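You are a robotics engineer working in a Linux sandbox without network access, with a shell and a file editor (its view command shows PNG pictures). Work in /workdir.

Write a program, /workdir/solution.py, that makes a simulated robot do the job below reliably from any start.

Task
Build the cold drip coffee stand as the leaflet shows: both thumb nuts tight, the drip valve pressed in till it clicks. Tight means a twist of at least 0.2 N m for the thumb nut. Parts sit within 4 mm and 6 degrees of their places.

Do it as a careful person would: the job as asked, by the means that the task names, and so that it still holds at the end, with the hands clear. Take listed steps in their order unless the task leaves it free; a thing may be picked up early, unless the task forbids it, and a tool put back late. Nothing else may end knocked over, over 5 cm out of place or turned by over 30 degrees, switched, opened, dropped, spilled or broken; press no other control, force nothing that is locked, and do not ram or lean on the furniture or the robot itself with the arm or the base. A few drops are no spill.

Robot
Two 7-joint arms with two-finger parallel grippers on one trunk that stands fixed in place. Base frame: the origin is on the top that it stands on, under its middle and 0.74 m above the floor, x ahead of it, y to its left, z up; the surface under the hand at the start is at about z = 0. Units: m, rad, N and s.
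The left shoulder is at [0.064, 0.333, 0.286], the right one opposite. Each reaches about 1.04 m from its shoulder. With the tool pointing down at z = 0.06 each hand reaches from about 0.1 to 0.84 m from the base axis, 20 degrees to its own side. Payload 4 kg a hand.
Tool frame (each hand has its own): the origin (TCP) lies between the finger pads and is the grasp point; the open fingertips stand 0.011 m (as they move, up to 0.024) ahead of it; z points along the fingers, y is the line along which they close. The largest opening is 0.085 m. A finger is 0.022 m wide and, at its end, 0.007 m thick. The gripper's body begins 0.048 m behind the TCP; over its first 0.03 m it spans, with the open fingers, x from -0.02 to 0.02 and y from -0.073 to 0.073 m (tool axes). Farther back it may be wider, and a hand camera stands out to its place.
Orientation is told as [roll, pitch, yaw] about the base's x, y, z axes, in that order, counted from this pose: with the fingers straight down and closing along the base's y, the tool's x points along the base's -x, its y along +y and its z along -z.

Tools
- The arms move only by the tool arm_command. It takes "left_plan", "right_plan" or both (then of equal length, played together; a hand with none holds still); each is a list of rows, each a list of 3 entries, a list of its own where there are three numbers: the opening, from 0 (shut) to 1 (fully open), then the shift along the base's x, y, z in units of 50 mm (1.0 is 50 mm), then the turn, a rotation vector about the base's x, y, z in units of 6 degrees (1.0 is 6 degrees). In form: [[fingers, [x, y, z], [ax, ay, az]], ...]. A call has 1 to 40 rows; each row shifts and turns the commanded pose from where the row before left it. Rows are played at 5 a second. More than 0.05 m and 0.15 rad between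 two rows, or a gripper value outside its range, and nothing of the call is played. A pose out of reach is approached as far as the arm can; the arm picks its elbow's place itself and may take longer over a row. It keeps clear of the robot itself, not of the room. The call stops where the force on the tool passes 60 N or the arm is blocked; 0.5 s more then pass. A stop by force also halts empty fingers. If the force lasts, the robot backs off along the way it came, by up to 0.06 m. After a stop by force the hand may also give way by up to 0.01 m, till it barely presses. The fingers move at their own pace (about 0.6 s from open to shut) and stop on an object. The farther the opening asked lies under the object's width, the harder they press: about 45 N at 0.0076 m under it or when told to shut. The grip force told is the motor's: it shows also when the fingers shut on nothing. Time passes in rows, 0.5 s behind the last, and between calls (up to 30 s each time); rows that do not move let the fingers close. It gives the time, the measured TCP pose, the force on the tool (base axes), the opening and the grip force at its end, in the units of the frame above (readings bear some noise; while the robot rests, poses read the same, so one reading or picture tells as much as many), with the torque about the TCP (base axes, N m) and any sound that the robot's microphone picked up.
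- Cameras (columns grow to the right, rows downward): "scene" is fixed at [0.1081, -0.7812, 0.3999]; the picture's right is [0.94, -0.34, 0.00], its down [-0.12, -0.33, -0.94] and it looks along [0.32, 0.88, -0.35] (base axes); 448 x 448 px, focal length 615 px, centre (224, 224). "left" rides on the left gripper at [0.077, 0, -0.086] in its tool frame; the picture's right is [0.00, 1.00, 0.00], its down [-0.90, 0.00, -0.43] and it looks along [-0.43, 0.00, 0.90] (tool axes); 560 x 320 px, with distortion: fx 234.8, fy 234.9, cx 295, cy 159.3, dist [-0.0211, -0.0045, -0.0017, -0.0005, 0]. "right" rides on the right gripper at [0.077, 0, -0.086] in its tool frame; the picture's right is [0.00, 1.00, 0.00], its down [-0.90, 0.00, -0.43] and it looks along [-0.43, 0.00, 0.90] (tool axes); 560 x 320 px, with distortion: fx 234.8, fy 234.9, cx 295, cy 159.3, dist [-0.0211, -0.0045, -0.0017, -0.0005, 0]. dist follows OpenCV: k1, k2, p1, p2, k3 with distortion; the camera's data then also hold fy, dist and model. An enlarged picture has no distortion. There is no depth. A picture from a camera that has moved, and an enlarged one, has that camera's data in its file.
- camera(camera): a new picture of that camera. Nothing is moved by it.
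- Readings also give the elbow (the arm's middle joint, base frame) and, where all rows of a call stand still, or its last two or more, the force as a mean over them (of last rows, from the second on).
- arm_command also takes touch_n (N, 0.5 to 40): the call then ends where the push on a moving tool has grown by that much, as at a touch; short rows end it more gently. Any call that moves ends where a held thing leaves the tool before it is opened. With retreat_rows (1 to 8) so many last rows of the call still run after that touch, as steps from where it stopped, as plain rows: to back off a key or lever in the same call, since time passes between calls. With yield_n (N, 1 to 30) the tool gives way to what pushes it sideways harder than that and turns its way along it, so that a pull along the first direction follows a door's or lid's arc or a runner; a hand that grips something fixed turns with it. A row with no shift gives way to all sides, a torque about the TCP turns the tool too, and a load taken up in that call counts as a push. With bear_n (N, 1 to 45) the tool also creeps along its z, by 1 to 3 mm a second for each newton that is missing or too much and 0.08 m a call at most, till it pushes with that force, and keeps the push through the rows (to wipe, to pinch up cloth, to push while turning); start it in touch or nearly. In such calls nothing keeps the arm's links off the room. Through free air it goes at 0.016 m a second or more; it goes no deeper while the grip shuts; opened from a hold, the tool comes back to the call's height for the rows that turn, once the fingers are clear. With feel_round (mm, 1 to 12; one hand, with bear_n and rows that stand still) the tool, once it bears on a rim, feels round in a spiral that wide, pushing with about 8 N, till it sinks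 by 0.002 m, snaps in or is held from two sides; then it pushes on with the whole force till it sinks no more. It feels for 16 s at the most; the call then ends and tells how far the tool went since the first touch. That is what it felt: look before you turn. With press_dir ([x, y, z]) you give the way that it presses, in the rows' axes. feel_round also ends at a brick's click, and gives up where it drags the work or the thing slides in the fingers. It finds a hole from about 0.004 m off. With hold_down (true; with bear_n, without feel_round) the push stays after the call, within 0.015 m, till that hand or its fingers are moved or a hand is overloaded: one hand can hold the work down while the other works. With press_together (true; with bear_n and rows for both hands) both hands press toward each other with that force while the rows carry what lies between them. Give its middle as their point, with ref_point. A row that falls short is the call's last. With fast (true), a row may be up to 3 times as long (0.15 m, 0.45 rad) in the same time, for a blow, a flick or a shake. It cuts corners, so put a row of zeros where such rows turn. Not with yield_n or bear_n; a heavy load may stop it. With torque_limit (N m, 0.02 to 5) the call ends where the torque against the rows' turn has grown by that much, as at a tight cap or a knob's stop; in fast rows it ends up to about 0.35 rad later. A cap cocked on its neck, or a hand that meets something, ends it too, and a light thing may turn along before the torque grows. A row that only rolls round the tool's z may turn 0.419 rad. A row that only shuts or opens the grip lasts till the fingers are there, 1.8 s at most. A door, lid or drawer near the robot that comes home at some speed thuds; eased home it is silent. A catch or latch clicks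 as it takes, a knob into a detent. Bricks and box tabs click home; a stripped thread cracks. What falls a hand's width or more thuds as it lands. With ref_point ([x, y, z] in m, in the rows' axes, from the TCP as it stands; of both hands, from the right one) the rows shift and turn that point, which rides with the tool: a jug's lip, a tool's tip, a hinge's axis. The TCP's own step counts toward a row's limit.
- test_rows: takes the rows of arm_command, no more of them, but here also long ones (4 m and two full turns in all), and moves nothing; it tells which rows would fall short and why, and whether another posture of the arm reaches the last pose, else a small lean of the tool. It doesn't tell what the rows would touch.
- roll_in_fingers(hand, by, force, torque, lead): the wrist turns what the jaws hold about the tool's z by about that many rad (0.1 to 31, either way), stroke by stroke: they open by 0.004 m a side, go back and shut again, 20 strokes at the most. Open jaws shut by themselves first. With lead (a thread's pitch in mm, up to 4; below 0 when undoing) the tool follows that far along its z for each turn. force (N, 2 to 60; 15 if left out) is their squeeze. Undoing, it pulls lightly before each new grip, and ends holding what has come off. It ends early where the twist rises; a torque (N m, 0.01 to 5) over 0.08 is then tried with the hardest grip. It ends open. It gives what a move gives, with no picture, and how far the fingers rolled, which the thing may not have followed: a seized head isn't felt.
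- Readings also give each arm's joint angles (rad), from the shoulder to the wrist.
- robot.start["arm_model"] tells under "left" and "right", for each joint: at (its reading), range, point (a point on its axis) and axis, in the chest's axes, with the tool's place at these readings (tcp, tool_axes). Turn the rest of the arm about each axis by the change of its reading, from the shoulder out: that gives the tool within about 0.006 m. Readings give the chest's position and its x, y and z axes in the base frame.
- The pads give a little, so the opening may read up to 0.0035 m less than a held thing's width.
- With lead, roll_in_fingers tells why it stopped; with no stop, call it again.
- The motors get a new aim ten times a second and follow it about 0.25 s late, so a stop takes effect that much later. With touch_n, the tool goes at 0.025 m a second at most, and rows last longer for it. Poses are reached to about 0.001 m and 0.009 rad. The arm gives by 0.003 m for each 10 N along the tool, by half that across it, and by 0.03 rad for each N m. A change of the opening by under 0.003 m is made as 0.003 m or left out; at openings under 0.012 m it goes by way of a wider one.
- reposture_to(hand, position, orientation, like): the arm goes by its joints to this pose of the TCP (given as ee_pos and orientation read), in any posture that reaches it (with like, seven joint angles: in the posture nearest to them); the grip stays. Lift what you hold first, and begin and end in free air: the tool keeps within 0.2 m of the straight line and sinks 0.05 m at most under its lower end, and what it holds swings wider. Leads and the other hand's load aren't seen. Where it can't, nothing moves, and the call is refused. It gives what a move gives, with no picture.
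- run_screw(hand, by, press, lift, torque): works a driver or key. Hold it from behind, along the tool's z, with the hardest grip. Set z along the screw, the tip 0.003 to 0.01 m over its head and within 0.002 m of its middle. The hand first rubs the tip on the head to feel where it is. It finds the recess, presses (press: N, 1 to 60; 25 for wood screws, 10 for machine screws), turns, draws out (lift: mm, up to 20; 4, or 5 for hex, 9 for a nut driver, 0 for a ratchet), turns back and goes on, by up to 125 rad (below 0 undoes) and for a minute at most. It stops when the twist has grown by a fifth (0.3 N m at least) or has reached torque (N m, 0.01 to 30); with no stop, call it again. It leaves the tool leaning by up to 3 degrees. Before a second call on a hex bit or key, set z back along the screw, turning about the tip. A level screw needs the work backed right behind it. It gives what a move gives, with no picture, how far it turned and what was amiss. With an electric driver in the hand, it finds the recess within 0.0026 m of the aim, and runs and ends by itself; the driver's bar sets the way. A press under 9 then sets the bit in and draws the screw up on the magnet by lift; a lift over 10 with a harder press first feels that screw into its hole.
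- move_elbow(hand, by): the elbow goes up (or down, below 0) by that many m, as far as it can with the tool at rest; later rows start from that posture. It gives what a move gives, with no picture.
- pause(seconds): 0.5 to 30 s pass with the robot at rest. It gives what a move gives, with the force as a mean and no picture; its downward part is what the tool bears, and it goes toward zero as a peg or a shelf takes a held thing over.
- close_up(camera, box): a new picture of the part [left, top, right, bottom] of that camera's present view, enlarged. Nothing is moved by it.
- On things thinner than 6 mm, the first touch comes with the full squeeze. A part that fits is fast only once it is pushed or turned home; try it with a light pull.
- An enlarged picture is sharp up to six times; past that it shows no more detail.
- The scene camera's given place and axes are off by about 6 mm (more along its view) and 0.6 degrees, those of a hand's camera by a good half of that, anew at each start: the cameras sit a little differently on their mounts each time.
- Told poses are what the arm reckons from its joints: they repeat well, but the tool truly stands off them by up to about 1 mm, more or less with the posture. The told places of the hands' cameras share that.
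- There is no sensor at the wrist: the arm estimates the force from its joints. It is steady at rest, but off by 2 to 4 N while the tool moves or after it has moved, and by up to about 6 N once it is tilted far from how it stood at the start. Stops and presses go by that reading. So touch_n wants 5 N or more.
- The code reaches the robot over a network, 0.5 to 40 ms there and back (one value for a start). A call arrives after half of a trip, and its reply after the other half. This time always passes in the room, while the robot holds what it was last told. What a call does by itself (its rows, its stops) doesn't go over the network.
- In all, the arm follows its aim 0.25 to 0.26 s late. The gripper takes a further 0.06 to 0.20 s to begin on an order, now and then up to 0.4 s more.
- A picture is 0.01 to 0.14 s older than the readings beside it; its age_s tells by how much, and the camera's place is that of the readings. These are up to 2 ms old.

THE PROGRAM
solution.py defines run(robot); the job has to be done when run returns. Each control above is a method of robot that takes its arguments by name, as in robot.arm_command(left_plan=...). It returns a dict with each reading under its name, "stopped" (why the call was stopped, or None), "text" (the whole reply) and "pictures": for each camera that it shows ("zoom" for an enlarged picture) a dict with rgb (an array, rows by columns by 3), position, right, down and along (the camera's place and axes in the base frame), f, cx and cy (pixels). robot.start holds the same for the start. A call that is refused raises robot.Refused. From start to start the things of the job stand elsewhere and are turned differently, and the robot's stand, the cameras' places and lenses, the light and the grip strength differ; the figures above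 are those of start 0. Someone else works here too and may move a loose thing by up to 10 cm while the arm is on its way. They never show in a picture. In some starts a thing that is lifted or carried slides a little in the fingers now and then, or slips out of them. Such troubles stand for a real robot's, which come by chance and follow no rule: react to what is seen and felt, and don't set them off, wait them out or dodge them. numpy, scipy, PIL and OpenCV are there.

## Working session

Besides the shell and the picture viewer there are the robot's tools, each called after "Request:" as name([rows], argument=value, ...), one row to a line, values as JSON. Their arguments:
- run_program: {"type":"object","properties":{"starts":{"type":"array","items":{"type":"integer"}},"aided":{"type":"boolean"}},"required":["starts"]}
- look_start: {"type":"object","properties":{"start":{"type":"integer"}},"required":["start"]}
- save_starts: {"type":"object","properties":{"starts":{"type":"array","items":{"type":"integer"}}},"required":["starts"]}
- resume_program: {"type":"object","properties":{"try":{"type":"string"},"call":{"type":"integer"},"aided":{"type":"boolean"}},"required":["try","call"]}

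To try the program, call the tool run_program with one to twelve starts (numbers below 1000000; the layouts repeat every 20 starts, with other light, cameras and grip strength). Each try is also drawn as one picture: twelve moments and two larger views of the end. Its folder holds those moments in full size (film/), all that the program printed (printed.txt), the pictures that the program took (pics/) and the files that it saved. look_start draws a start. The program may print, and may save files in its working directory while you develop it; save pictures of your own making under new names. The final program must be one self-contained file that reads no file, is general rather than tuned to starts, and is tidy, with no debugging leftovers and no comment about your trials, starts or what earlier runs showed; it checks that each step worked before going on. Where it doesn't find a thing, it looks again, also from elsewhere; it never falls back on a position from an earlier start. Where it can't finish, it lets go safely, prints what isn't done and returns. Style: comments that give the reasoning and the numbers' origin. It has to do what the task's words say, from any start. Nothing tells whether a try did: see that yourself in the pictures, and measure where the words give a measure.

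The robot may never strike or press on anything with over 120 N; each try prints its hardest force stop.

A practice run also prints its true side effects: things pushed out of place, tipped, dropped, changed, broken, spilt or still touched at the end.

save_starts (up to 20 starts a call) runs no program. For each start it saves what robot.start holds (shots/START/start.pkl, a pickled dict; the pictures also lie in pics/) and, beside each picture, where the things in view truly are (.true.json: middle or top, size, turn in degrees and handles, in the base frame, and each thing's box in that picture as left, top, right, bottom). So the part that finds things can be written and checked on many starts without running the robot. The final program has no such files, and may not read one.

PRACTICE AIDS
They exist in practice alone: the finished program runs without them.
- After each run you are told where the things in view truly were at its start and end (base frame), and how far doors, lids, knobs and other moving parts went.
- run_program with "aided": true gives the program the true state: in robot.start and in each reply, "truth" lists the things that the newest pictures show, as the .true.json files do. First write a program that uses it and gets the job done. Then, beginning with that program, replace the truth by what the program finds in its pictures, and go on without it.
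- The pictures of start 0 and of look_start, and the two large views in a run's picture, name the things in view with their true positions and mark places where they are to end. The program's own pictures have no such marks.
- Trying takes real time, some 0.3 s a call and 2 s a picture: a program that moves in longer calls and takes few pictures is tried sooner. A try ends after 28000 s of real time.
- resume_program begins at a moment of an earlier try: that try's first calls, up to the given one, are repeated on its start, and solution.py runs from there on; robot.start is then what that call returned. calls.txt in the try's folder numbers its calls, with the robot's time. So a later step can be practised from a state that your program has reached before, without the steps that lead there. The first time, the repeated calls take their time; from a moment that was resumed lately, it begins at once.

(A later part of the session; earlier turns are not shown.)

```bash
cd /workdir; cat src/0_head.txt src/a_geometry.py src/b_parts.py
```

```text
"""Builds the cold drip coffee stand in the leaflet's order.

The hand cameras are calibrated on the base and then find every part by its colour and its edges.
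Each part is taken with the hand and hold that leave most room, measured again in the fingers, lined
up with its place in a close picture and lowered until it bears. With the hand empty, two more
pictures must show it in its place. The thumb nuts are run down to a torque, and the valve is
pressed until the microphone hears it click. After any trouble the hand withdraws, the table is
looked over for what has fallen or been moved, and the step begins anew.
"""

import collections
import contextlib
import dataclasses
import functools
import itertools

import cv2
import numpy as np
from scipy import ndimage
from scipy.spatial.transform import Rotation

MM = 1e-3
DEG = np.pi / 180
UP = np.array([0.0, 0.0, 1.0])
HANDS = ("left", "right")


class Trouble(Exception):
    """A step did not work; the text says what was seen or felt."""


class NoWay(Trouble):
    """An arm cannot get to a pose."""


class Slip(Trouble):
    """The fingers have lost their hold on a part."""


# ----------------------------------------------------------------------------
# Frames (4 x 4 matrices) and solids
# ----------------------------------------------------------------------------

def frame(pos=(0, 0, 0), rot=np.eye(3)):
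    T = np.eye(4)
    T[:3, :3], T[:3, 3] = rot, pos
    return T


def rot_y(a):
    c, s = np.cos(a), np.sin(a)
    return np.array([[c, 0, s], [0, 1, 0], [-s, 0, c]])


def rot_z(a):
    c, s = np.cos(a), np.sin(a)
    return np.array([[c, -s, 0], [s, c, 0], [0, 0, 1]])


def rot_of(vector):
    return Rotation.from_rotvec(vector).as_matrix()


def turn_between(A, B):
    """Rotation vector, in base axes, that takes the axes of A to those of B."""
    return Rotation.from_matrix(B[:3, :3] @ A[:3, :3].T).as_rotvec()


def inverse(T):
    return frame(-T[:3, :3].T @ T[:3, 3], T[:3, :3].T)


def apply(T, points):
    return np.asarray(points) @ T[:3, :3].T + T[:3, 3]


def shifted(T, by):
    return frame(T[:3, 3] + by, T[:3, :3])


def standing(x, y, z=0.0, yaw=0.0):
    return frame((x, y, z), rot_z(yaw))


def yaw_of(T):
    return np.arctan2(T[1, 0], T[0, 0])


def lean_of(T):
    return np.arccos(np.clip(T[2, 2], -1, 1))


def is_upright(T):
    return lean_of(T) < 4 * DEG


def is_lying(T):
    return abs(T[2, 2]) < 0.7


def with_height(xy, z):
    return np.concatenate([xy, np.full((*xy.shape[:-1], 1), z)], axis=-1)


def unit(v):
    return v / np.maximum(np.linalg.norm(v, axis=-1, keepdims=True), 1e-12)


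class Solid:
    """A box, or with a radius a cylinder, round the z axis; it may be bored along that axis."""

    def __init__(self, pose, half, radius=0.0, bore=0.0):
        self.pose, self.half, self.radius, self.bore = pose, np.array(half, float), radius, bore
        reach = np.abs(pose[:3, :3]) @ (self.half + [radius, radius, 0])
        self.low, self.high = pose[:3, 3] - reach, pose[:3, 3] + reach
        self.size = np.sqrt(self.half @ self.half + radius ** 2)

    def moved(self, T):
        return Solid(T @ self.pose, self.half, self.radius, self.bore)

    def filled(self):
        return Solid(self.pose, self.half, self.radius)

    def distance(self, points):
        p = (points - self.pose[:3, 3]) @ self.pose[:3, :3]
        d = np.abs(p) - self.half
        side = (np.hypot(np.maximum(d[..., 0], 0), np.maximum(d[..., 1], 0))
                + np.minimum(np.maximum(d[..., 0], d[..., 1]), 0) - self.radius)
        if self.bore:
            side = np.maximum(side, self.bore - np.hypot(p[..., 0], p[..., 1]))
        return (np.hypot(np.maximum(side, 0), np.maximum(d[..., 2], 0))
                + np.minimum(np.maximum(side, d[..., 2]), 0))

    def hides(self, eye, points, grow=0.0):
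        """Which of the points lie behind this solid, made larger by `grow`, as seen from the eye."""
        o = (eye - self.pose[:3, 3]) @ self.pose[:3, :3]
        d = (points - eye) @ self.pose[:3, :3] + 1e-12

        def within(r):
            a, b = (d[:, :2] ** 2).sum(1), d[:, :2] @ o[:2]
            root = np.sqrt(np.maximum(b * b - a * (o[:2] @ o[:2] - r * r), 0))
            return (-b - root) / a, (-b + root) / a

        half = self.half + self.radius * np.array([1, 1, 0]) + grow
        ends = np.sort([(-half - o) / d, (half - o) / d], axis=0)
        enters, leaves = np.maximum(ends[0].max(1), 0), np.minimum(ends[1].min(1), 1)
        if self.radius:
            first, last = within(self.radius + grow)
            enters, leaves = np.maximum(enters, first), np.minimum(leaves, last)
        hidden = leaves > enters
        if self.bore > max(grow, 0):
            first, last = within(self.bore - grow)
            hidden &= (first > enters) | (last < leaves)
        return hidden

    def skin(self, step=7 * MM):
        """Points on the surface, closer together than a rod is thick."""
        def span(h):
            return np.linspace(-h, h, int(2 * h / step) + 2)

        hx, hy, hz = self.half
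        if self.radius:
            a = np.linspace(0, 2 * np.pi, int(2 * np.pi * self.radius / step) + 5)
            ring = self.radius * np.c_[np.cos(a), np.sin(a)]
            points = [(*p, z) for p in ring for z in span(hz)]
            points += [(*(k * p), z) for p in ring[::2] for k in (0.3, 0.65) for z in (-hz, hz)]
        else:
            grid = np.array(list(itertools.product(span(hx), span(hy), span(hz))))
            points = grid[np.isclose(np.abs(grid), self.half).any(1)]
        return apply(self.pose, points)


def box(x0, x1, y0, y1, z0, z1, bore=0):
    """Box between these bounds, in mm."""
    low, high = np.array([x0, y0, z0]) * MM, np.array([x1, y1, z1]) * MM
    return Solid(frame((low + high) / 2), np.abs(high - low) / 2, bore=bore * MM)


def cylinder(r, z0, z1, x=0, y=0, bore=0):
    """Cylinder along z, in mm."""
    middle = np.array([x, y, (z0 + z1) / 2]) * MM
    return Solid(frame(middle), (0, 0, abs(z1 - z0) / 2 * MM), r * MM, bore * MM)


def bar(a, b, half_x=0, half_y=0, radius=0):
    """Bar from a to b, in mm; half_x lies as near the x axis as it can."""
    a, b = np.array(a) * MM, np.array(b) * MM
    z = unit(b - a)
    y = unit(np.cross(z, [1, 1e-6, 0]))
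    pose = frame((a + b) / 2, np.c_[np.cross(y, z), y, z])
    return Solid(pose, (half_x * MM, half_y * MM, np.linalg.norm(b - a) / 2), radius * MM)


TABLE = box(20, 740, -720, 760, -30, 0)      # as far as things may stand on it
NOWHERE = frame(-UP)                        # the pose of a thing that has fallen, until it is found


def gap_between(points, solids, most=0.03):
    """Least distance from the points to the solids; more than `most` is of no interest."""
    low, high = points.min(0) - most, points.max(0) + most
    for solid in solids:
        if (solid.low < high).all() and (solid.high > low).all():
            near = points[((points > solid.low - most) & (points < solid.high + most)).all(1)]
            if len(near):
                most = min(most, solid.distance(near).min())
            if most <= 0:
                break
    return most


# ----------------------------------------------------------------------------
# The hand and the arm
# ----------------------------------------------------------------------------

FULL_OPEN = 0.085
FINGERS_DOWN = np.diag([-1.0, 1.0, -1.0])       # tool axes at orientation 0, 0, 0


def tool_pose(pos, heading, tilt=0.0):
    """The camera looks toward `heading`; a tilt swings the fingers that way too."""
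    return frame(pos, rot_z(heading) @ rot_y(-tilt) @ FINGERS_DOWN)


def fingertip(width):
    """How far the tips stand ahead of the TCP. They swing on links of 57 mm."""
    return min(0.024, np.sqrt(0.05715 ** 2 - (width / 2 - 0.0049) ** 2) - 0.032)


def finger_solids(width):
    w, tip = width / 2 / MM, fingertip(width) / MM
    solids = []
    for s in (1, -1):
        solids += [box(-11, 11, s * w, s * (w + 7.5), tip - 38, tip),
                   box(-9, 9, s * (w + 7), s * (w + 13), tip - 42, tip - 7)]
    return solids


def hand_solids(width):
    """The hand behind its fingers, in the tool frame, as measured in side views of it."""
    w, tip = width / 2 / MM, fingertip(width) / MM
    solids = [box(-20, 20, -22, 22, -62, -48), box(-20, 20, -42, 42, -98, -62),
              cylinder(38, -215, -98),
              bar((76, 0, -89), (87, 0, -113), 13, 13),        # camera
              bar((38, 0, -122), (73, 0, -108), 5, 6),         # its stalk
              box(37, 77, -46, 46, -168, -135),                # sensor head on the wrist
              box(-53, -30, -15, 15, -124, -83)]               # plug housing
    for s in (1, -1):
        knuckle, heel = (0, s * (w + 8), tip - 43), (0, s * (w + 25), tip - 48)
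        top = (0, s * (56 + 0.2 * w), -66 - 0.55 * w)
        solids += [bar((0, s * 13, -68), knuckle, 19, 6), bar(knuckle, heel, 14, 7),
                   bar(heel, top, 14, 8), bar(top, (0, s * 30, -80), 14, 8)]
    return solids


class Chain:
    """An arm as a ball shoulder, an elbow and a ball wrist (true to about 1 cm).

    Angles are counted about +z, +y, +z, +y, +z, +y, +z of the arm stretched upward.
    """

    def __init__(self, start, hand):
        model = start["arm_model"][hand]
        T, points, signs = np.eye(4), [], []
        for i, (point, axis, at) in enumerate(zip(model["point"], model["axis"], model["at"])):
            point, axis = apply(T, point), T[:3, :3] @ axis
            points.append(point)
            signs.append(np.sign(axis[1 if i % 2 else 2]))
            back = rot_of(-at * unit(axis))
            T = frame(point - back @ point, back) @ T
        heights = [points[1][2], points[3][2], points[5][2], apply(T, model["tcp"])[2]]
        self.upper, self.fore, self.hand = np.diff(heights)
        self.shoulder = np.array([*points[0][:2], heights[0]]) + start["chest position"]
        self.signs = np.array(signs)
        self.low, self.high = np.array(model["range"]).T

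    def forward(self, a):
        """Tool pose and elbow for these angles."""
        R = rot_z(a[0]) @ rot_y(a[1]) @ rot_z(a[2])
        elbow = self.shoulder + self.upper * R[:, 2]
        R = R @ rot_y(a[3])
        wrist = elbow + self.fore * R[:, 2]
        R = R @ rot_z(a[4]) @ rot_y(a[5]) @ rot_z(a[6] + np.pi)
        return frame(wrist + self.hand * R[:, 2], R), elbow

    def angles(self, T):
        """Angles with the elbow up; a wrist out of reach is drawn in or pushed out level."""
        d = T[:3, 3] - self.hand * T[:3, 2] - self.shoulder
        span = np.clip(np.linalg.norm(d), 0.2, 0.73)
        out = np.sqrt(max(span ** 2 - d[2] ** 2, 1e-4))
        u, f = self.upper, self.fore
        bend = np.arccos((span ** 2 - u * u - f * f) / (2 * u * f))
        lean = np.arctan2(out, d[2]) - np.arctan2(f * np.sin(bend), u + f * np.cos(bend))
        swing = np.arctan2(d[1], d[0])
        M = (rot_z(swing) @ rot_y(lean + bend)).T @ T[:3, :3] @ rot_z(np.pi)
        return np.array([swing, lean, 0, bend, np.arctan2(M[1, 2], M[0, 2]),
                         np.arccos(np.clip(M[2, 2], -1, 1)), np.arctan2(M[2, 1], -M[2, 0])])

    def limits(self):
        """The joints' ranges, kept off the stretched elbow and the flipped wrist."""
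        low, high = self.low.copy(), self.high.copy()
        low[[0, 3, 4, 5]] = -2.5, 0.35, -2.2, 0.15
        high[[0, 4]] = 2.5, 2.2
        return low, high

    def slack(self, a):
        low, high = self.limits()
        return min((a - low).min(), (high - a).min())


# ----------------------------------------------------------------------------
# The kit. Sizes are in mm, measured in enlarged pictures; z = 0 is a part's underside.
# ----------------------------------------------------------------------------

def ring(r, z, x=0):
    """An edge: rows of point and direction."""
    a = np.linspace(0, 2 * np.pi, int(np.clip(3 * r, 16, 64)), endpoint=False)
    c, s, o = np.cos(a), np.sin(a), np.zeros_like(a)
    return np.c_[(x + r * c) * MM, r * s * MM, o + z * MM, -s, c, o]


def line(a, b, step=3.0):
    a, b = np.array(a, float), np.array(b, float)
    count = int(np.clip(np.linalg.norm(b - a) / step, 3, 40))
    points = np.linspace(a, b, 2 * count + 1)[1::2] * MM
    return np.c_[points, np.tile(unit(b - a), (count, 1))]


def rectangle(x, y, z, corner=3):
    """Four edges, without the rounded corners."""
    return ([line((corner - x, s * y, z), (x - corner, s * y, z)) for s in (1, -1)]
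            + [line((s * x, corner - y, z), (s * x, y - corner, z)) for s in (1, -1)])


def outline(*profile):
    """The walls through these pairs of radius and height."""
    return [(*a, *b, 0) for a, b in zip(profile, profile[1:])]


# Colours against the table's, as ranges of log ratios: lightness, redness, yellowness.
BEIGE = (-0.6, 0.4), (-0.04, 0.04), (-0.05, 0.08)
WOOD = (-1.4, 0.0), (0.12, 0.32), (-0.14, 0.17)
BRASS = (-1.0, 0.5), (-0.22, -0.02), (0.22, 0.8)
ORANGE = (-1.2, -0.3), (-0.03, 0.28), (0.26, 0.75)
BLUE = (-1.0, 0.0), (-0.28, -0.06), (-0.5, -0.16)
BLACK = (-3.0, -0.6), (-0.05, 0.09), (-0.28, 0.06)
WHITE = (-0.15, 0.7), (-0.01, 0.06), (-0.2, -0.09)
STEEL = (-0.5, 0.6), (-0.01, 0.07), (-0.25, -0.1)
GLASS = (-0.45, 0.03), (-0.09, -0.04), (-0.14, 0.02)


class Kind:
    """A shape: solids to keep clear of, and sharp edges and round walls to find in pictures.

    A wall is (radius, z, radius, z, x of its axis); what shows of it is its outline.
    `slices` are the heights at which its cross-section is sought by its colour, `rest` is how
    high it stands over the table as the kit is laid out, and `pitches` are the angles at which
    it can come to rest by itself: 0 is upright, 90 on its side and 180 upside down.
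    A thing of glass has `through`: edges that show only to an eye within 20 degrees of its axis.
    """

    def __init__(self, name, solids, edges, walls, colour, slices, rest=0, pitches=(0,), is_round=True, through=()):
        self.name, self.solids, self.edges, self.walls = name, solids, edges, walls
        self.colour, self.slices, self.rest = colour, np.array(slices) * MM, rest * MM
        self.round, self.through, self.clear = is_round, through, bool(through)
        self.height = max(s.high[2] for s in solids)
        self.skin = np.vstack([s.skin() for s in solids])
        self.reach = np.linalg.norm(self.skin - UP * self.height / 2, axis=1).max()
        self.postures = [self.posture(rot_y(pitch * DEG)) for pitch in pitches]

    def posture(self, R):
        """The pose in which it rests on z = 0 when so turned, with its middle over the origin."""
        return frame(-R[:, 2] * [1, 1, 0] * self.height / 2 - UP * (self.skin @ R[2]).min(), R)

    def contour(self, eye):
        """All edges as they would show from this eye (in the shape's own frame)."""
        edges = list(self.edges)
        if unit(eye - UP * self.height / 2)[2] > np.cos(20 * DEG):
            edges += self.through
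        for r0, z0, r1, z1, x in self.walls:
            east, north, height = eye / MM - [x, 0, 0]
            r = r0 + (r1 - r0) * (height - z0) / (z1 - z0)
            if abs(r) < 0.8 * np.hypot(east, north):
                for side in (1, -1):
                    a = np.arctan2(north, east) + side * np.arccos(r / np.hypot(east, north))
                    c, s = np.cos(a), np.sin(a)
                    edges.append(line((x + r0 * c, r0 * s, z0), (x + r1 * c, r1 * s, z1)))
        return edges


RODS, ROD_TOP = (70, -70), 264
PLATE_TOP, RECESS_FLOOR = 22, 16
FOOT, FLOOR = 16, 20        # cup and tank: the foot that hangs in a shelf's hole, and the floor inside

BASE = Kind("base",
            [box(-95, 95, -55, 55, 0, PLATE_TOP - 0.6)]
            + [cylinder(3.9, PLATE_TOP, ROD_TOP - 1.5, x) for x in RODS]
            + [cylinder(2.9, ROD_TOP - 1.5, ROD_TOP, x) for x in RODS],
            [*rectangle(94.8, 55, PLATE_TOP - 0.6), ring(31.05, PLATE_TOP)]
            + [ring(r, ROD_TOP - z, x) for x in RODS for r, z in ((2.9, 0), (4, 1.5), (3.9, 17))],
            [(r, z0, r, z1, x) for x in RODS for r, z0, z1 in ((3.85, PLATE_TOP, 246), (4, 247, 262))],
            WOOD, [17], is_round=False)


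def sleeve(name, length):
    return Kind(name, [cylinder(9.5, 0, length)], [ring(r, z) for r in (5.25, 9.5) for z in (0, length)],
                [(9.5, 0, 9.5, length, 0)], BLACK, [10, length / 2, length - 3], rest=10, pitches=(0, 90))


def beaker(name, height, colour):
    return Kind(name,
                [cylinder(19.5, 0, FOOT), cylinder(27.4, FOOT, FLOOR), cylinder(27.4, FLOOR, height, bore=24.4)],
                [ring(19.5, 0), ring(27.4, FOOT), ring(27.4, height), ring(24.4, height)],
                [(19.5, 0, 19.5, FOOT, 0), (27.4, FOOT, 27.4, height, 0)],
                colour, [FLOOR + 2, height - 5], pitches=(0, 90, 180))


def lid(name, hole, colour):
    return Kind(name, [cylinder(23.5, 0, 7), cylinder(27.5, 7, 15, bore=hole)],
                [ring(hole, 0), ring(23.5, 2), ring(27.5, 7), ring(27.5, 15), ring(hole + 3, 15)],
                [(27.5, 7, 27.5, 15, 0)], colour, [13], pitches=(0, 90, 180))


LONG, SHORT = sleeve("long sleeve", 120), sleeve("short sleeve", 85)
CUP, TANK = beaker("grounds cup", 68, ORANGE), beaker("water tank", 101, BLUE)
CUP_LID, TANK_LID = lid("cup lid", 8, BLACK), lid("tank lid", 5, WHITE)
SHELF = Kind("shelf", [box(-88, 88, -28, 28, 0, 10, bore=21)],
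             [*rectangle(88, 28, 10), *rectangle(88, 28, 0), ring(21.5, 10)]
             + [ring(5.5, 10, x) for x in RODS], [], WOOD, [9], rest=12, is_round=False)
JUG = Kind("jug",
           [cylinder(29, 0, 60), cylinder(25.5, 60, 70), cylinder(22.5, 70, 86), cylinder(24, 86, 92, bore=21)],
           [ring(28, 1.3), ring(25.8, 4.4), ring(24, 92), ring(21.3, 92)],
           outline((28.8, 2), (28.8, 60), (22.1, 77.7), (24, 92))
           + outline((25.9, 5), (25.9, 60), (18.8, 78.2), (21.3, 92)),
           GLASS, [10, 50], pitches=(0, 90), through=[ring(28.8, 60), ring(18.8, 78.2)])
FILTER = Kind("filter", [cylinder(22.7, 0, 2), cylinder(2, 2, 33.5), cylinder(5.9, 33.5, 44), cylinder(5, 44, 45)],
              [ring(22.6, 1.2), ring(21, 2), ring(5.9, 33.5), ring(5, 45)],
              [(2, 3, 2, 33, 0), (5.9, 33.5, 5.9, 44, 0)], STEEL, [1], pitches=(0, 111.8))
NUT = Kind("thumb nut", [cylinder(8, 0, 5), cylinder(13.5, 5, 14, bore=4)],
           [ring(4.4, 0), ring(8, 0), ring(13.45, 5), ring(13.45, 14), ring(4.4, 14)],
           [(8, 0, 8, 5, 0), (13.45, 5, 13.45, 14, 0)], BRASS, [11], pitches=(0, 90, 180))
VALVE = Kind("drip valve", [cylinder(4, 0, 108), cylinder(11, 108, 122)],
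             [ring(3.9, 1), ring(10.9, 108.2), ring(10.9, 121.6)], [(4, 10, 4, 108, 0), (10.9, 108.2, 10.9, 121.6, 0)],
             BRASS, [45, 80, 115], rest=5, pitches=(86.3,))
# The leaflet is an A3 board that leans back (toward +y) against a stay.
LEAFLET = Kind("leaflet", [bar((0, 3, 0), (0, 143, 262), 210, 3), box(-210, 210, 0, 193, 0, 2)],
               [line((-210, 0, 2), (210, 0, 2))]
               + [line((x, 0, 2), (x, 140, 264)) for x in (210, -210)], [], WHITE, [1], is_round=False)


class Thing:
    def __init__(self, kind, pose):
        self.kind, self.pose = kind, pose

    def solids(self):
        return [s.moved(self.pose) for s in self.kind.solids]

    def skin(self):
        return apply(self.pose, self.kind.skin)

    def middle(self):
        return apply(self.pose, UP * self.kind.height / 2)

    def ways(self, shift, rise=0.0):
        """Twists about its middle that move it by `shift` over the table, and by `rise` off it."""
        none, (x, y, z) = np.zeros(3), self.pose[:3, :3].T
        lying = is_lying(self.pose)
        twists = [np.r_[shift, 0, 0, none], np.r_[0, shift, 0, none], np.r_[UP * rise, none]]
        if lying or not self.kind.round:
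            twists.append(np.r_[none, UP * shift / self.kind.reach])
        for axis in [unit(np.cross(UP, z))] if lying else [x, y]:
            twists.append(np.r_[none, axis * 2 * rise / self.kind.reach])
        return np.array([twist for twist in twists if twist.any()])


def solids_of(things):
    return [s for thing in things for s in thing.solids()]
```

```bash
cd /workdir; cat src/c_vision.py
```

```text
# ----------------------------------------------------------------------------
# Pictures, and fitting known shapes to their edges
# ----------------------------------------------------------------------------

def motion(twist, pivot):
    """The motion that turns by twist[3:] about the pivot and shifts by twist[:3]."""
    R = rot_of(twist[3:])
    return frame(pivot - R @ pivot + twist[:3], R)


def solve(residuals, share, spread, rounds=4, start=None):
    """Least squares that gives outliers little say, for unknowns expected within `spread` of 0.

    `share` tells how much each residual counts.
    """
    p, unit_steps = np.zeros(len(spread)) if start is None else start / spread, np.eye(len(spread))
    for _ in range(rounds):
        r = residuals(p * spread)
        J = np.column_stack([(residuals((p + 1e-3 * e) * spread) - r) / 1e-3 for e in unit_steps])
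        weight = share / (1 + (r / max(1.0, 1.5 * np.median(np.abs(r)))) ** 2)
        p = p - np.linalg.solve(J.T @ (J * weight[:, None]) + unit_steps, J.T @ (weight * r) + p)
    return p * spread


def sample(image, uv):
    """The image's values between its pixels."""
    flat = uv.reshape(-1, 2).astype(np.float32)
    rows = np.resize(flat, (-(-len(flat) // 1024), 1024, 2))
    out = cv2.remap(image, rows, None, cv2.INTER_LINEAR, borderMode=cv2.BORDER_REPLICATE)
    return out.reshape(-1, *image.shape[2:])[:len(flat)].reshape(*uv.shape[:-1], *image.shape[2:])


class View:
    """One undistorted picture, with the camera's pose and what of the robot stands in its way."""

    DIRECTIONS = 12

    def __init__(self, picture, pose, robot_solids):
        self.rgb = picture["rgb"].astype(np.float32)
        self.f, self.centre = picture["f"], np.array([picture["cx"], picture["cy"]])
        self.size = np.array(self.rgb.shape[1::-1])
        self.pose, self.robot = pose, robot_solids
        self.smooth = cv2.GaussianBlur(self.rgb, (0, 0), 1.0)
        self.slopes = [cv2.Sobel(self.smooth, -1, *axis, scale=1 / 8) for axis in ((1, 0), (0, 1))]
        # Contrast counts against the brightness around, but not against black, which is all grain.
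        self.light = cv2.GaussianBlur(self.rgb.mean(2), (0, 0), 3.0) + 30

    def project(self, points, pose=None):
        pose = self.pose if pose is None else pose
        p = (points - pose[:3, 3]) @ pose[:3, :3]
        return p[..., :2] / np.maximum(p[..., 2:], 1e-3) * self.f + self.centre

    def scale(self, points):
        """Pixels per metre at these points."""
        return self.f / np.maximum((points - self.pose[:3, 3]) @ self.pose[:3, 2], 0.02)

    def shows(self, points, screens=(), own=()):
        """Which points are in the picture, and not behind the hand, other things or their own."""
        uv = self.project(points)
        seen = ((uv > 4) & (uv < self.size - 5)).all(1)
        eye, middle = self.pose[:3, 3], points.mean(0)
        ray, spread = middle - eye, np.linalg.norm(points - middle, axis=1).max() + 5 * MM
        for solids, grow in ((own, -0.3 * MM), (self.robot, 3 * MM), (screens, 1 * MM)):
            for solid in solids:
                part = np.clip((solid.pose[:3, 3] - eye) @ ray / (ray @ ray), 0, 1)
                aside = np.linalg.norm(eye + part * ray - solid.pose[:3, 3])
                if aside < spread + solid.size and seen.any():
                    seen[seen] = ~solid.hides(eye, points[seen], grow)
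        return seen

    def floor(self):
        """Where the rays of every fourth pixel meet the table's plane."""
        uv = np.mgrid[2:self.size[1]:4, 2:self.size[0]:4][::-1].transpose(1, 2, 0)
        rays = with_height((uv - self.centre) / self.f, 1.0) @ self.pose[:3, :3].T
        return self.pose[:3, 3] + rays * (self.pose[2, 3] / np.maximum(-rays[..., 2:], 0.1))

    def free_of(self, solids, grow):
        """1 for the pixels that show none of these solids, else 0."""
        free = np.ones(self.floor.shape[:2], np.float32)
        for solid in solids:
            free.flat[solid.hides(self.pose[:3, 3], self.floor.reshape(-1, 3), grow)] = 0
        return (cv2.resize(free, tuple(self.size)) > 0.7).astype(np.float32)

    def colours(self):
        """Per pixel: lightness, redness and yellowness against the table's, and 1 if not the robot."""
        free = self.free_of(self.robot, 5 * MM)
        logs = np.log(self.smooth + 8)
        table = (free[2::4, 2::4] > 0) & (TABLE.distance(self.floor) < 1 * MM)
        logs -= np.median(logs[2::4, 2::4][table] if table.sum() > 50 else logs[free > 0], axis=0)
        r, g, b = logs.transpose(2, 0, 1)
        return [(r + g + b) / 3, r - 1.5 * g + 0.5 * b, g - b], free

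    def likeness(self, colour):
        """Per pixel, how well (0 to 1) it has this colour."""
        off = [np.maximum(np.maximum(low - value, value - high), 0) / soft
               for value, (low, high), soft in zip(self.colours[0], colour, (0.15, 0.02, 0.03))]
        return np.exp(-sum(o * o for o in off))

    def contour(self, things, screens=()):
        """Points on the things' visible edges, the edges' normals in the picture, and their numbers."""
        edges = []
        for thing in things:
            for rows in thing.kind.contour(apply(inverse(thing.pose), self.pose[:3, 3])):
                edges.append(np.c_[apply(thing.pose, rows[:, :3]), rows[:, 3:] @ thing.pose[:3, :3].T,
                                   np.full(len(rows), len(edges))])
        edges = np.vstack(edges)
        edges = edges[self.shows(edges[:, :3], screens, solids_of(t for t in things if not t.kind.clear))]
        points = edges[:, :3]
        along = (self.project(points + 1e-4 * edges[:, 3:6]) - self.project(points)) / 1e-4
        # An edge that runs along the line of sight has no direction in the picture.
        good = np.linalg.norm(along, axis=1) > 0.15 * self.scale(points)
        return points[good], unit(along[good])[:, ::-1] * [1, -1], edges[good, 6].astype(int)

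    @staticmethod
    def contrast(east, south, normal):
        """Colour slope across an edge, less a part of that along it."""
        c, s = normal[..., :1], normal[..., 1:]
        return (np.linalg.norm(east * c + south * s, axis=-1)
                - 0.6 * np.linalg.norm(south * c - east * s, axis=-1))

    def edge_maps(self):
        """For each direction of the normal, how clear (0 to 255) an edge each pixel is."""
        angles = np.arange(self.DIRECTIONS) * np.pi / self.DIRECTIONS
        xx, yy, xy = ((self.slopes[i] * self.slopes[k]).sum(2) for i, k in ((0, 0), (1, 1), (0, 1)))
        across = [np.sqrt(np.abs(c * c * xx + s * s * yy + 2 * c * s * xy)) / self.light
                  for c, s in zip(np.cos(angles).tolist(), np.sin(angles).tolist())]
        along = np.roll(across, self.DIRECTIONS // 2, axis=0)
        return (255 * clearness(across - 0.6 * along)).astype(np.uint8)

    def edge_scores(self, points, normals, spread):
        """For rows of points, the summed clearness of the best edges within `spread` pixels."""
        uv = np.clip(np.round(self.project(points)), 0, self.size - 1).astype(int)
        n = int(round(spread))
        low, high = np.maximum(uv.min((0, 1)) - n, 0), uv.max((0, 1)) + n + 1
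        disc = cv2.getStructuringElement(cv2.MORPH_ELLIPSE, (2 * n + 1, 2 * n + 1))
        maps = np.array([cv2.dilate(m[low[1]:high[1], low[0]:high[0]], disc) for m in self.edge_maps])
        direction = np.round(np.arctan2(normals[:, 1], normals[:, 0]) * len(maps) / np.pi).astype(int)
        return maps[direction % len(maps), uv[..., 1] - low[1], uv[..., 0] - low[0]].sum(1, dtype=int)

    def edges_near(self, points, normals, within):
        """For each point the best edge along its normal: where it is, and how clear (0 to 1)."""
        uv = self.project(points)
        reach = np.maximum(within * self.scale(points), 1.2)[:, None]
        steps = np.linspace(-1.6, 1.6, 25)
        at = uv[:, None] + (reach * steps)[..., None] * normals[:, None]
        slope = self.contrast(*(sample(s, at) for s in self.slopes), normals[:, None])
        slope /= sample(self.light, uv)[:, None]
        before, here, after = slope[:, :-2], slope[:, 1:-1], slope[:, 2:]
        worth = np.where((here >= before) & (here > after), here, 0) * np.exp(-0.5 * steps[1:-1] ** 2)
        pick = np.arange(len(uv)), worth.argmax(1)
        bend = np.minimum(before[pick] - 2 * here[pick] + after[pick], -1e-9)
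        exact = np.clip((before[pick] - after[pick]) / (2 * bend), -0.5, 0.5)
        offset = (steps[1:-1][pick[1]] + exact * (steps[1] - steps[0]))[:, None] * reach
        return uv + offset * normals, clearness(worth[pick])


def clearness(slope):
    """Grain makes slopes of up to 0.008 a pixel; a tenth of contrast makes 0.04."""
    slope = np.maximum(slope - 0.006, 0)
    return slope / (slope + 0.02)


class Match:
    """Edges of things, paired with the edges that a view shows near them when they are `moved`."""

    def __init__(self, view, things, screens, within, moved=np.eye(4)):
        self.view = view
        points, self.normals, edge = view.contour([Thing(t.kind, moved @ t.pose) for t in things], screens)
        self.points = apply(inverse(moved), points)
        self.found, self.clear = np.zeros((0, 2)), np.zeros(0)
        if len(points):
            self.found, self.clear = view.edges_near(points, self.normals, within)
        # An edge is good to 0.4 pixel, and a shape to 0.2 mm. Along one edge these errors
        # are much alike, so that it counts as six points at the most.
        self.weight = self.clear / np.hypot(0.4, 0.2 * MM * view.scale(points))
        self.share = np.minimum(1, 6 / np.bincount(edge)[edge])

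    def residuals(self, moved, camera=None):
        uv = self.view.project(apply(moved, self.points), camera)
        return ((uv - self.found) * self.normals).sum(1) * self.weight


def search(views, things, screens, twists, pivot, count):
    """The best few points of a grid of -1 to 1 times each twist."""
    contours = [(view, *view.contour(things, screens)) for view in views]
    contours = [(view, points[::len(points) // 150 + 1], normals[::len(points) // 150 + 1])
                for view, points, normals, _ in contours if len(points)]
    if not contours:
        return []
    points = np.vstack([c[1] for c in contours])
    travel = np.array([np.linalg.norm(apply(motion(t, pivot), points) - points, axis=1).mean()
                       for t in twists])
    step = max(1.0 * MM, (np.prod(2 * travel) / 3000) ** (1 / len(twists)))
    axes = [np.linspace(-1, 1, 2 * n + 1) if n else [0] for n in np.round(travel / step).astype(int)]
    grid = np.array(list(itertools.product(*axes)), float)
    motions = grid @ twists
    turns = Rotation.from_rotvec(motions[:, 3:]).as_matrix()
    score = 0
    for view, points, normals in contours:
        moved = (points - pivot) @ turns.transpose(0, 2, 1) + pivot + motions[:, None, :3]
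        score = score + view.edge_scores(moved, normals, 0.5 * step * view.scale(points).mean())
    score = score.reshape([len(a) for a in axes])
    peaks = np.flatnonzero(score == ndimage.maximum_filter(score, 3))
    return grid[peaks[np.argsort(-score.flat[peaks])][:count]]


class Fit:
    """A motion of things, how clearly the pictures bear it out (0 to 1), and on how many points."""

    def __init__(self, moved=np.eye(4), support=0.0, points=0):
        self.moved, self.support, self.points = moved, support, points

    def bears_out(self, thing):
        """The edges of glass are about half as clear as others."""
        return self.support > (0.3 if thing.kind.clear else 0.45)


def refine(views, things, screens, twists, pivot, p=None):
    """The motion near p times the twists that fits best; the twists are what may be expected."""
    twists = np.array(twists, float)
    p = np.zeros(len(twists)) if p is None else p
    for within in (1.5, 1.0, 0.6, None):
        moved = motion(p @ twists, pivot)
        matches = [Match(view, things, screens, (within or 0.5) * MM, moved) for view in views]
        clear, share = np.concatenate([m.clear for m in matches]), np.concatenate([m.share for m in matches])
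        if len(clear) < 10:
            return Fit()
        if within:
            p = solve(lambda q: np.concatenate([m.residuals(motion(q @ twists, pivot)) for m in matches]),
                      share, np.ones(len(twists)), 3, p)
    # A thing that has slid along its length still fits on its long edges, but not on most edges.
    return Fit(moved, min(clear.mean(), np.average(clear, weights=share)), len(clear))


def fit(views, things, screens, twists, pivot, count=4):
    """The motion, within the twists, that lays the things' edges best on those of the pictures."""
    twists = np.array(twists, float)
    fits = [refine(views, things, screens, twists, pivot, p)
            for p in search(views, things, screens, twists, pivot, count)]
    return max(fits, key=lambda f: f.support * np.sqrt(f.points), default=Fit())


def track(views, things, screens, usual, utmost, pivot):
    """As fit, for things that are off by the usual, unless the pictures speak for more.

    By chance, or on a shadow's edge, a wrong pose may gain up to 0.06 of support.
    """
    near = refine(views, things, screens, usual, pivot)
    far = fit(views, things, screens, utmost, pivot)
    return far if far.support > near.support + 0.08 and far.points > 0.7 * near.points else near


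def on_table(shift, turn=0.0):
    """The ways in which a standing thing can be off."""
    twists = np.diag([shift, shift, 0, 0, 0, turn])
    return twists[twists.any(1)]


def camera_frame(picture):
    axes = np.column_stack([picture[key] for key in ("right", "down", "along")])
    return frame(picture["position"], Rotation.from_matrix(axes).as_matrix())


class Camera:
    """A hand's camera, with its mount as told and the error of that as calibrated."""

    WIDE = [95, 0, 495, 226]        # the part of the picture that the open fingers leave free

    def __init__(self, arm, picture):
        self.arm, self.picture = arm, picture
        self.mount = inverse(arm.pose) @ camera_frame(picture)
        self.error = np.eye(4)

    def foresee(self, T):
        """The view as it would be from this pose of the tool, for telling what would be hidden."""
        return View(self.picture, T @ self.mount @ self.error, self.arm.hand_screens(T))

    def box_round(self, points, margin):
        """The box, in the camera's own pixels, that holds these points with a margin in m."""
        p = apply(inverse(self.arm.pose @ self.mount @ self.error), points)
        depth = np.maximum(p[:, 2:], 0.03)
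        f, size = self.picture["f"], np.array(self.picture["rgb"].shape[1::-1])
        uv = p[:, :2] / depth * f + [self.picture["cx"], self.picture["cy"]]
        low = np.clip((uv - margin * f / depth).min(0), 0, size)
        high = np.clip((uv + margin * f / depth).max(0), 0, size)
        span = size * np.clip(((high - low) / size).max(), 1 / 6, 1)    # sharp up to six times
        low = np.clip((low + high - span) / 2, 0, size - span)
        return np.round(np.r_[low, low + span]).astype(int).tolist()

    def look(self, points=None, margin=8 * MM):
        """A new picture, enlarged to these points if there are any."""
        arm = self.arm
        part = self.WIDE if points is None else self.box_round(points, margin)
        picture = arm.robot.close_up(camera=arm.name, box=part)["pictures"]["zoom"]
        # The camera's axes are told more finely than the tool's orientation.
        tool = frame(arm.pose[:3, 3], camera_frame(picture)[:3, :3] @ self.mount[:3, :3].T)
        return View(picture, tool @ self.mount @ self.error, arm.screens())

    def calibrate(self, views, base, screens):
        """Finds the mount's error from views of the base all round, and the base with it."""
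        middle, matches = base.pose[:3, 3], []
        for view in views:
            slack = np.vstack([on_table(12 * MM, 3 * DEG), [0, 0, 8 * MM, 0, 0, 0]])
            found = fit([view], [base], screens, slack, middle)
            if found.support > 0.5:
                matches.append(Match(view, [base], screens, 0.8 * MM, found.moved))
        if len(matches) < 3:
            return False

        def unpack(p):
            return motion(p[:6], np.zeros(3)), motion(np.array([p[6], p[7], 0, 0, 0, p[8]]), middle)

        def residuals(p):
            error, moved = unpack(p)
            return np.concatenate([m.residuals(shifted(moved, own), m.view.pose @ error)
                                   for m, own in zip(matches, p[9:].reshape(-1, 3))])

        # The mount is off by about 3.5 mm and 0.35 degrees; each pose has a little error of its own.
        spread = np.r_[[3.5 * MM] * 3, [0.35 * DEG] * 3, 10 * MM, 10 * MM, 3 * DEG,
                       [0.15 * MM] * 3 * len(matches)]
        error, moved = unpack(solve(residuals, np.concatenate([m.share for m in matches]), spread, 8))
        self.error, base.pose = self.error @ error, moved @ base.pose
        return True


# ----------------------------------------------------------------------------
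# Seeking things all over the table
# ----------------------------------------------------------------------------

CELL = 2.5 * MM
GROUND = np.mgrid[TABLE.low[0]:TABLE.high[0]:CELL, TABLE.low[1]:TABLE.high[1]:CELL].transpose(1, 2, 0)


def colour_maps(views, colour, heights, explained=()):
    """Over the table, at each height: summed likeness to the colour, and the summed weights."""
    maps = np.zeros((len(heights), *GROUND.shape[:2], 2), np.float32)
    for view in views:
        weight = view.colours[1] * view.free_of(explained, 2 * MM)
        layers = np.dstack([view.likeness(colour) * weight, weight])
        for total, z in zip(maps, heights):
            uv = view.project(with_height(GROUND, z)).astype(np.float32)
            total += cv2.remap(layers, uv, None, cv2.INTER_LINEAR)
    return maps


def table_top(views):
    """The table's extent: as far as rows and columns of cells have its colour."""
    like, weight = colour_maps(views, BEIGE, [0.0])[0].transpose(2, 0, 1)
    rows, columns = (np.flatnonzero(((like > 0.5 * weight) & (weight > 0.5)).mean(axis) > 0.1)
                     for axis in (1, 0))
    (x0, y0), (x1, y1) = GROUND[rows[0], columns[0]] / MM, GROUND[rows[-1], columns[-1]] / MM
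    return box(x0, x1, y0, y1, -30, 0)


def far_edge(views):
    """Where the table ends at the wall: straight ahead of the cameras, the steepest fall in brightness."""
    xs, falls = np.arange(0.64, 0.88, CELL), []
    for view in views:
        strip = np.stack(np.meshgrid(xs, view.pose[1, 3] + np.linspace(-0.1, 0.1, 21)), axis=-1)
        bright = np.log(sample(view.smooth, view.project(with_height(strip, 0.0))).mean(2) + 8)
        falls.append(bright[:, :-4] - bright[:, 4:])
    return xs[2 + np.median(np.vstack(falls), axis=0).argmax()]


def spots(views, kind, posture, ground, taken, explained, count):
    """Poses on the ground at which the colours are most like the kind's cross-sections, and unlike them around."""
    n = int((kind.reach + 0.02) / CELL)
    patch = np.mgrid[-n:n + 1, -n:n + 1].transpose(1, 2, 0) * CELL
    solids = [s.filled().moved(posture) for s in kind.solids]
    heights = np.unique(np.round(apply(posture, np.outer(kind.slices, UP))[:, 2], 4))
    maps = colour_maps(views, kind.colour, heights, explained)
    yaws = (np.arange(-135, -44, 4) if kind is LEAFLET else np.arange(0, 180, 6) if not kind.round
            else np.arange(0, 360, 8) if is_lying(posture) else np.zeros(1)) * DEG
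    scores = []
    for yaw in yaws:
        score = 0
        for z, layers in zip(heights, maps):
            points = with_height(patch, z) @ rot_z(yaw)
            depth = np.min([s.distance(points) for s in solids if s.low[2] < z < s.high[2]], axis=0)
            for mask, sign in ((depth < -0.5 * MM, 1), ((depth > 3 * MM) & (depth < 14 * MM), -1)):
                mean = cv2.filter2D(layers, -1, (mask / max(mask.sum(), 1)).astype(np.float32))
                score = score + sign * mean[..., 0] / (mean[..., 1] + 0.2)
        scores.append(score / len(maps))
    best, score = np.argmax(scores, axis=0), np.max(scores, axis=0)
    score[ground.filled().distance(with_height(GROUND, ground.high[2])) > 5 * MM] = 0
    for solid in taken:
        score[solid.filled().distance(with_height(GROUND, max(heights[0], ground.high[2] + 5 * MM))) < 3 * MM] = 0
    peaks = np.argwhere((score == ndimage.maximum_filter(score, 9)) & (score > max(0.1, 0.3 * score.max())))
    peaks = sorted(map(tuple, peaks), key=lambda k: -score[k])[:count]
    return [(standing(*GROUND[k], 0, yaws[best[k]]), score[k]) for k in peaks]


def detect(views, kind, posture, ground, known, fixed, riders=()):
    """Where one more thing of this kind may rest on the ground: pairs of how sure (0 to 1) and the thing.

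    `riders` are things that it carries, posed in its frame.
    """
    screens, posture = solids_of(known), shifted(posture, UP * ground.high[2])
    alike = (WHITE, STEEL) if kind.colour in (WHITE, STEEL) else (kind.colour,)
    explained = solids_of(t for t in known if t.kind.colour in alike)
    # Colours hardly tell one end of a lying thing, or of the base, from the other.
    ends = (0, np.pi) if riders or is_lying(posture) else (0,)
    sightings = []
    for (spot, colour), end in itertools.product(spots(views, kind, posture, ground, screens + fixed, explained, 6), ends):
        thing = Thing(kind, spot @ standing(0, 0, 0, end) @ posture)
        things = [thing] + [Thing(t.kind, thing.pose @ t.pose) for t in riders]
        found = fit(views, things, screens, thing.ways(0.03 if kind is LEAFLET else 0.012), thing.middle(), 2)
        # One whole view of a small part has some 80 points on its edges. Those of glass are fainter.
        sure = found.support * (1.3 if kind.clear else 1) * np.sqrt(colour * min(1.0, found.points / 150))
        sightings.append((sure, Thing(kind, found.moved @ thing.pose)))
    return sightings


def examine(views, kind, rests, near, screens):
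    """The pose near this point, in any of the rests or leaning on something, that close views bear out; or None."""
    options = []
    for (posture, ground), rise in itertools.product(rests, (0, 0.2 * kind.reach)):
        floor = ground.high[2]
        if ground.filled().distance(np.r_[near[:2], floor]) > 15 * MM:
            continue
        for yaw in range(0, 360, 24) if is_lying(posture) else (0,) if kind.round else range(0, 180, 15):
            thing = Thing(kind, standing(*near[:2], floor + rise, yaw * DEG) @ posture)
            for share in (1.0, 0.3):
                # Heights are seen to about 2 mm, so even a thing that rests flat may seem that much off.
                ways = np.vstack([thing.ways(15 * MM, rise) * share] + [np.eye(6)[2] * 1.5 * MM] * (not rise))
                found = fit(views, [thing], screens, ways, thing.middle(), 1)
                thing.pose = found.moved @ thing.pose
            skin = thing.skin()
            lowest, inside = skin[:, 2].min(), -min(s.distance(skin).min() for s in screens)
            flat = np.abs(skin[:, 2] - floor - apply(posture, kind.skin)[:, 2]).max() < 4 * MM
            # More freedom always fits a little better. The best of many wrong poses stays under the least support.
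            support, least = found.support - 0.04 * bool(rise), 0.33 if kind.clear else 0.5
            if flat != bool(rise) and max(-lowest, inside) < 6 * MM and found.points > 50 and support > least:
                options.append((support * found.points ** 0.25, shifted(thing.pose, UP * (floor - lowest) * flat)))
    return max(options, key=lambda option: option[0], default=(0, None))[1]
```

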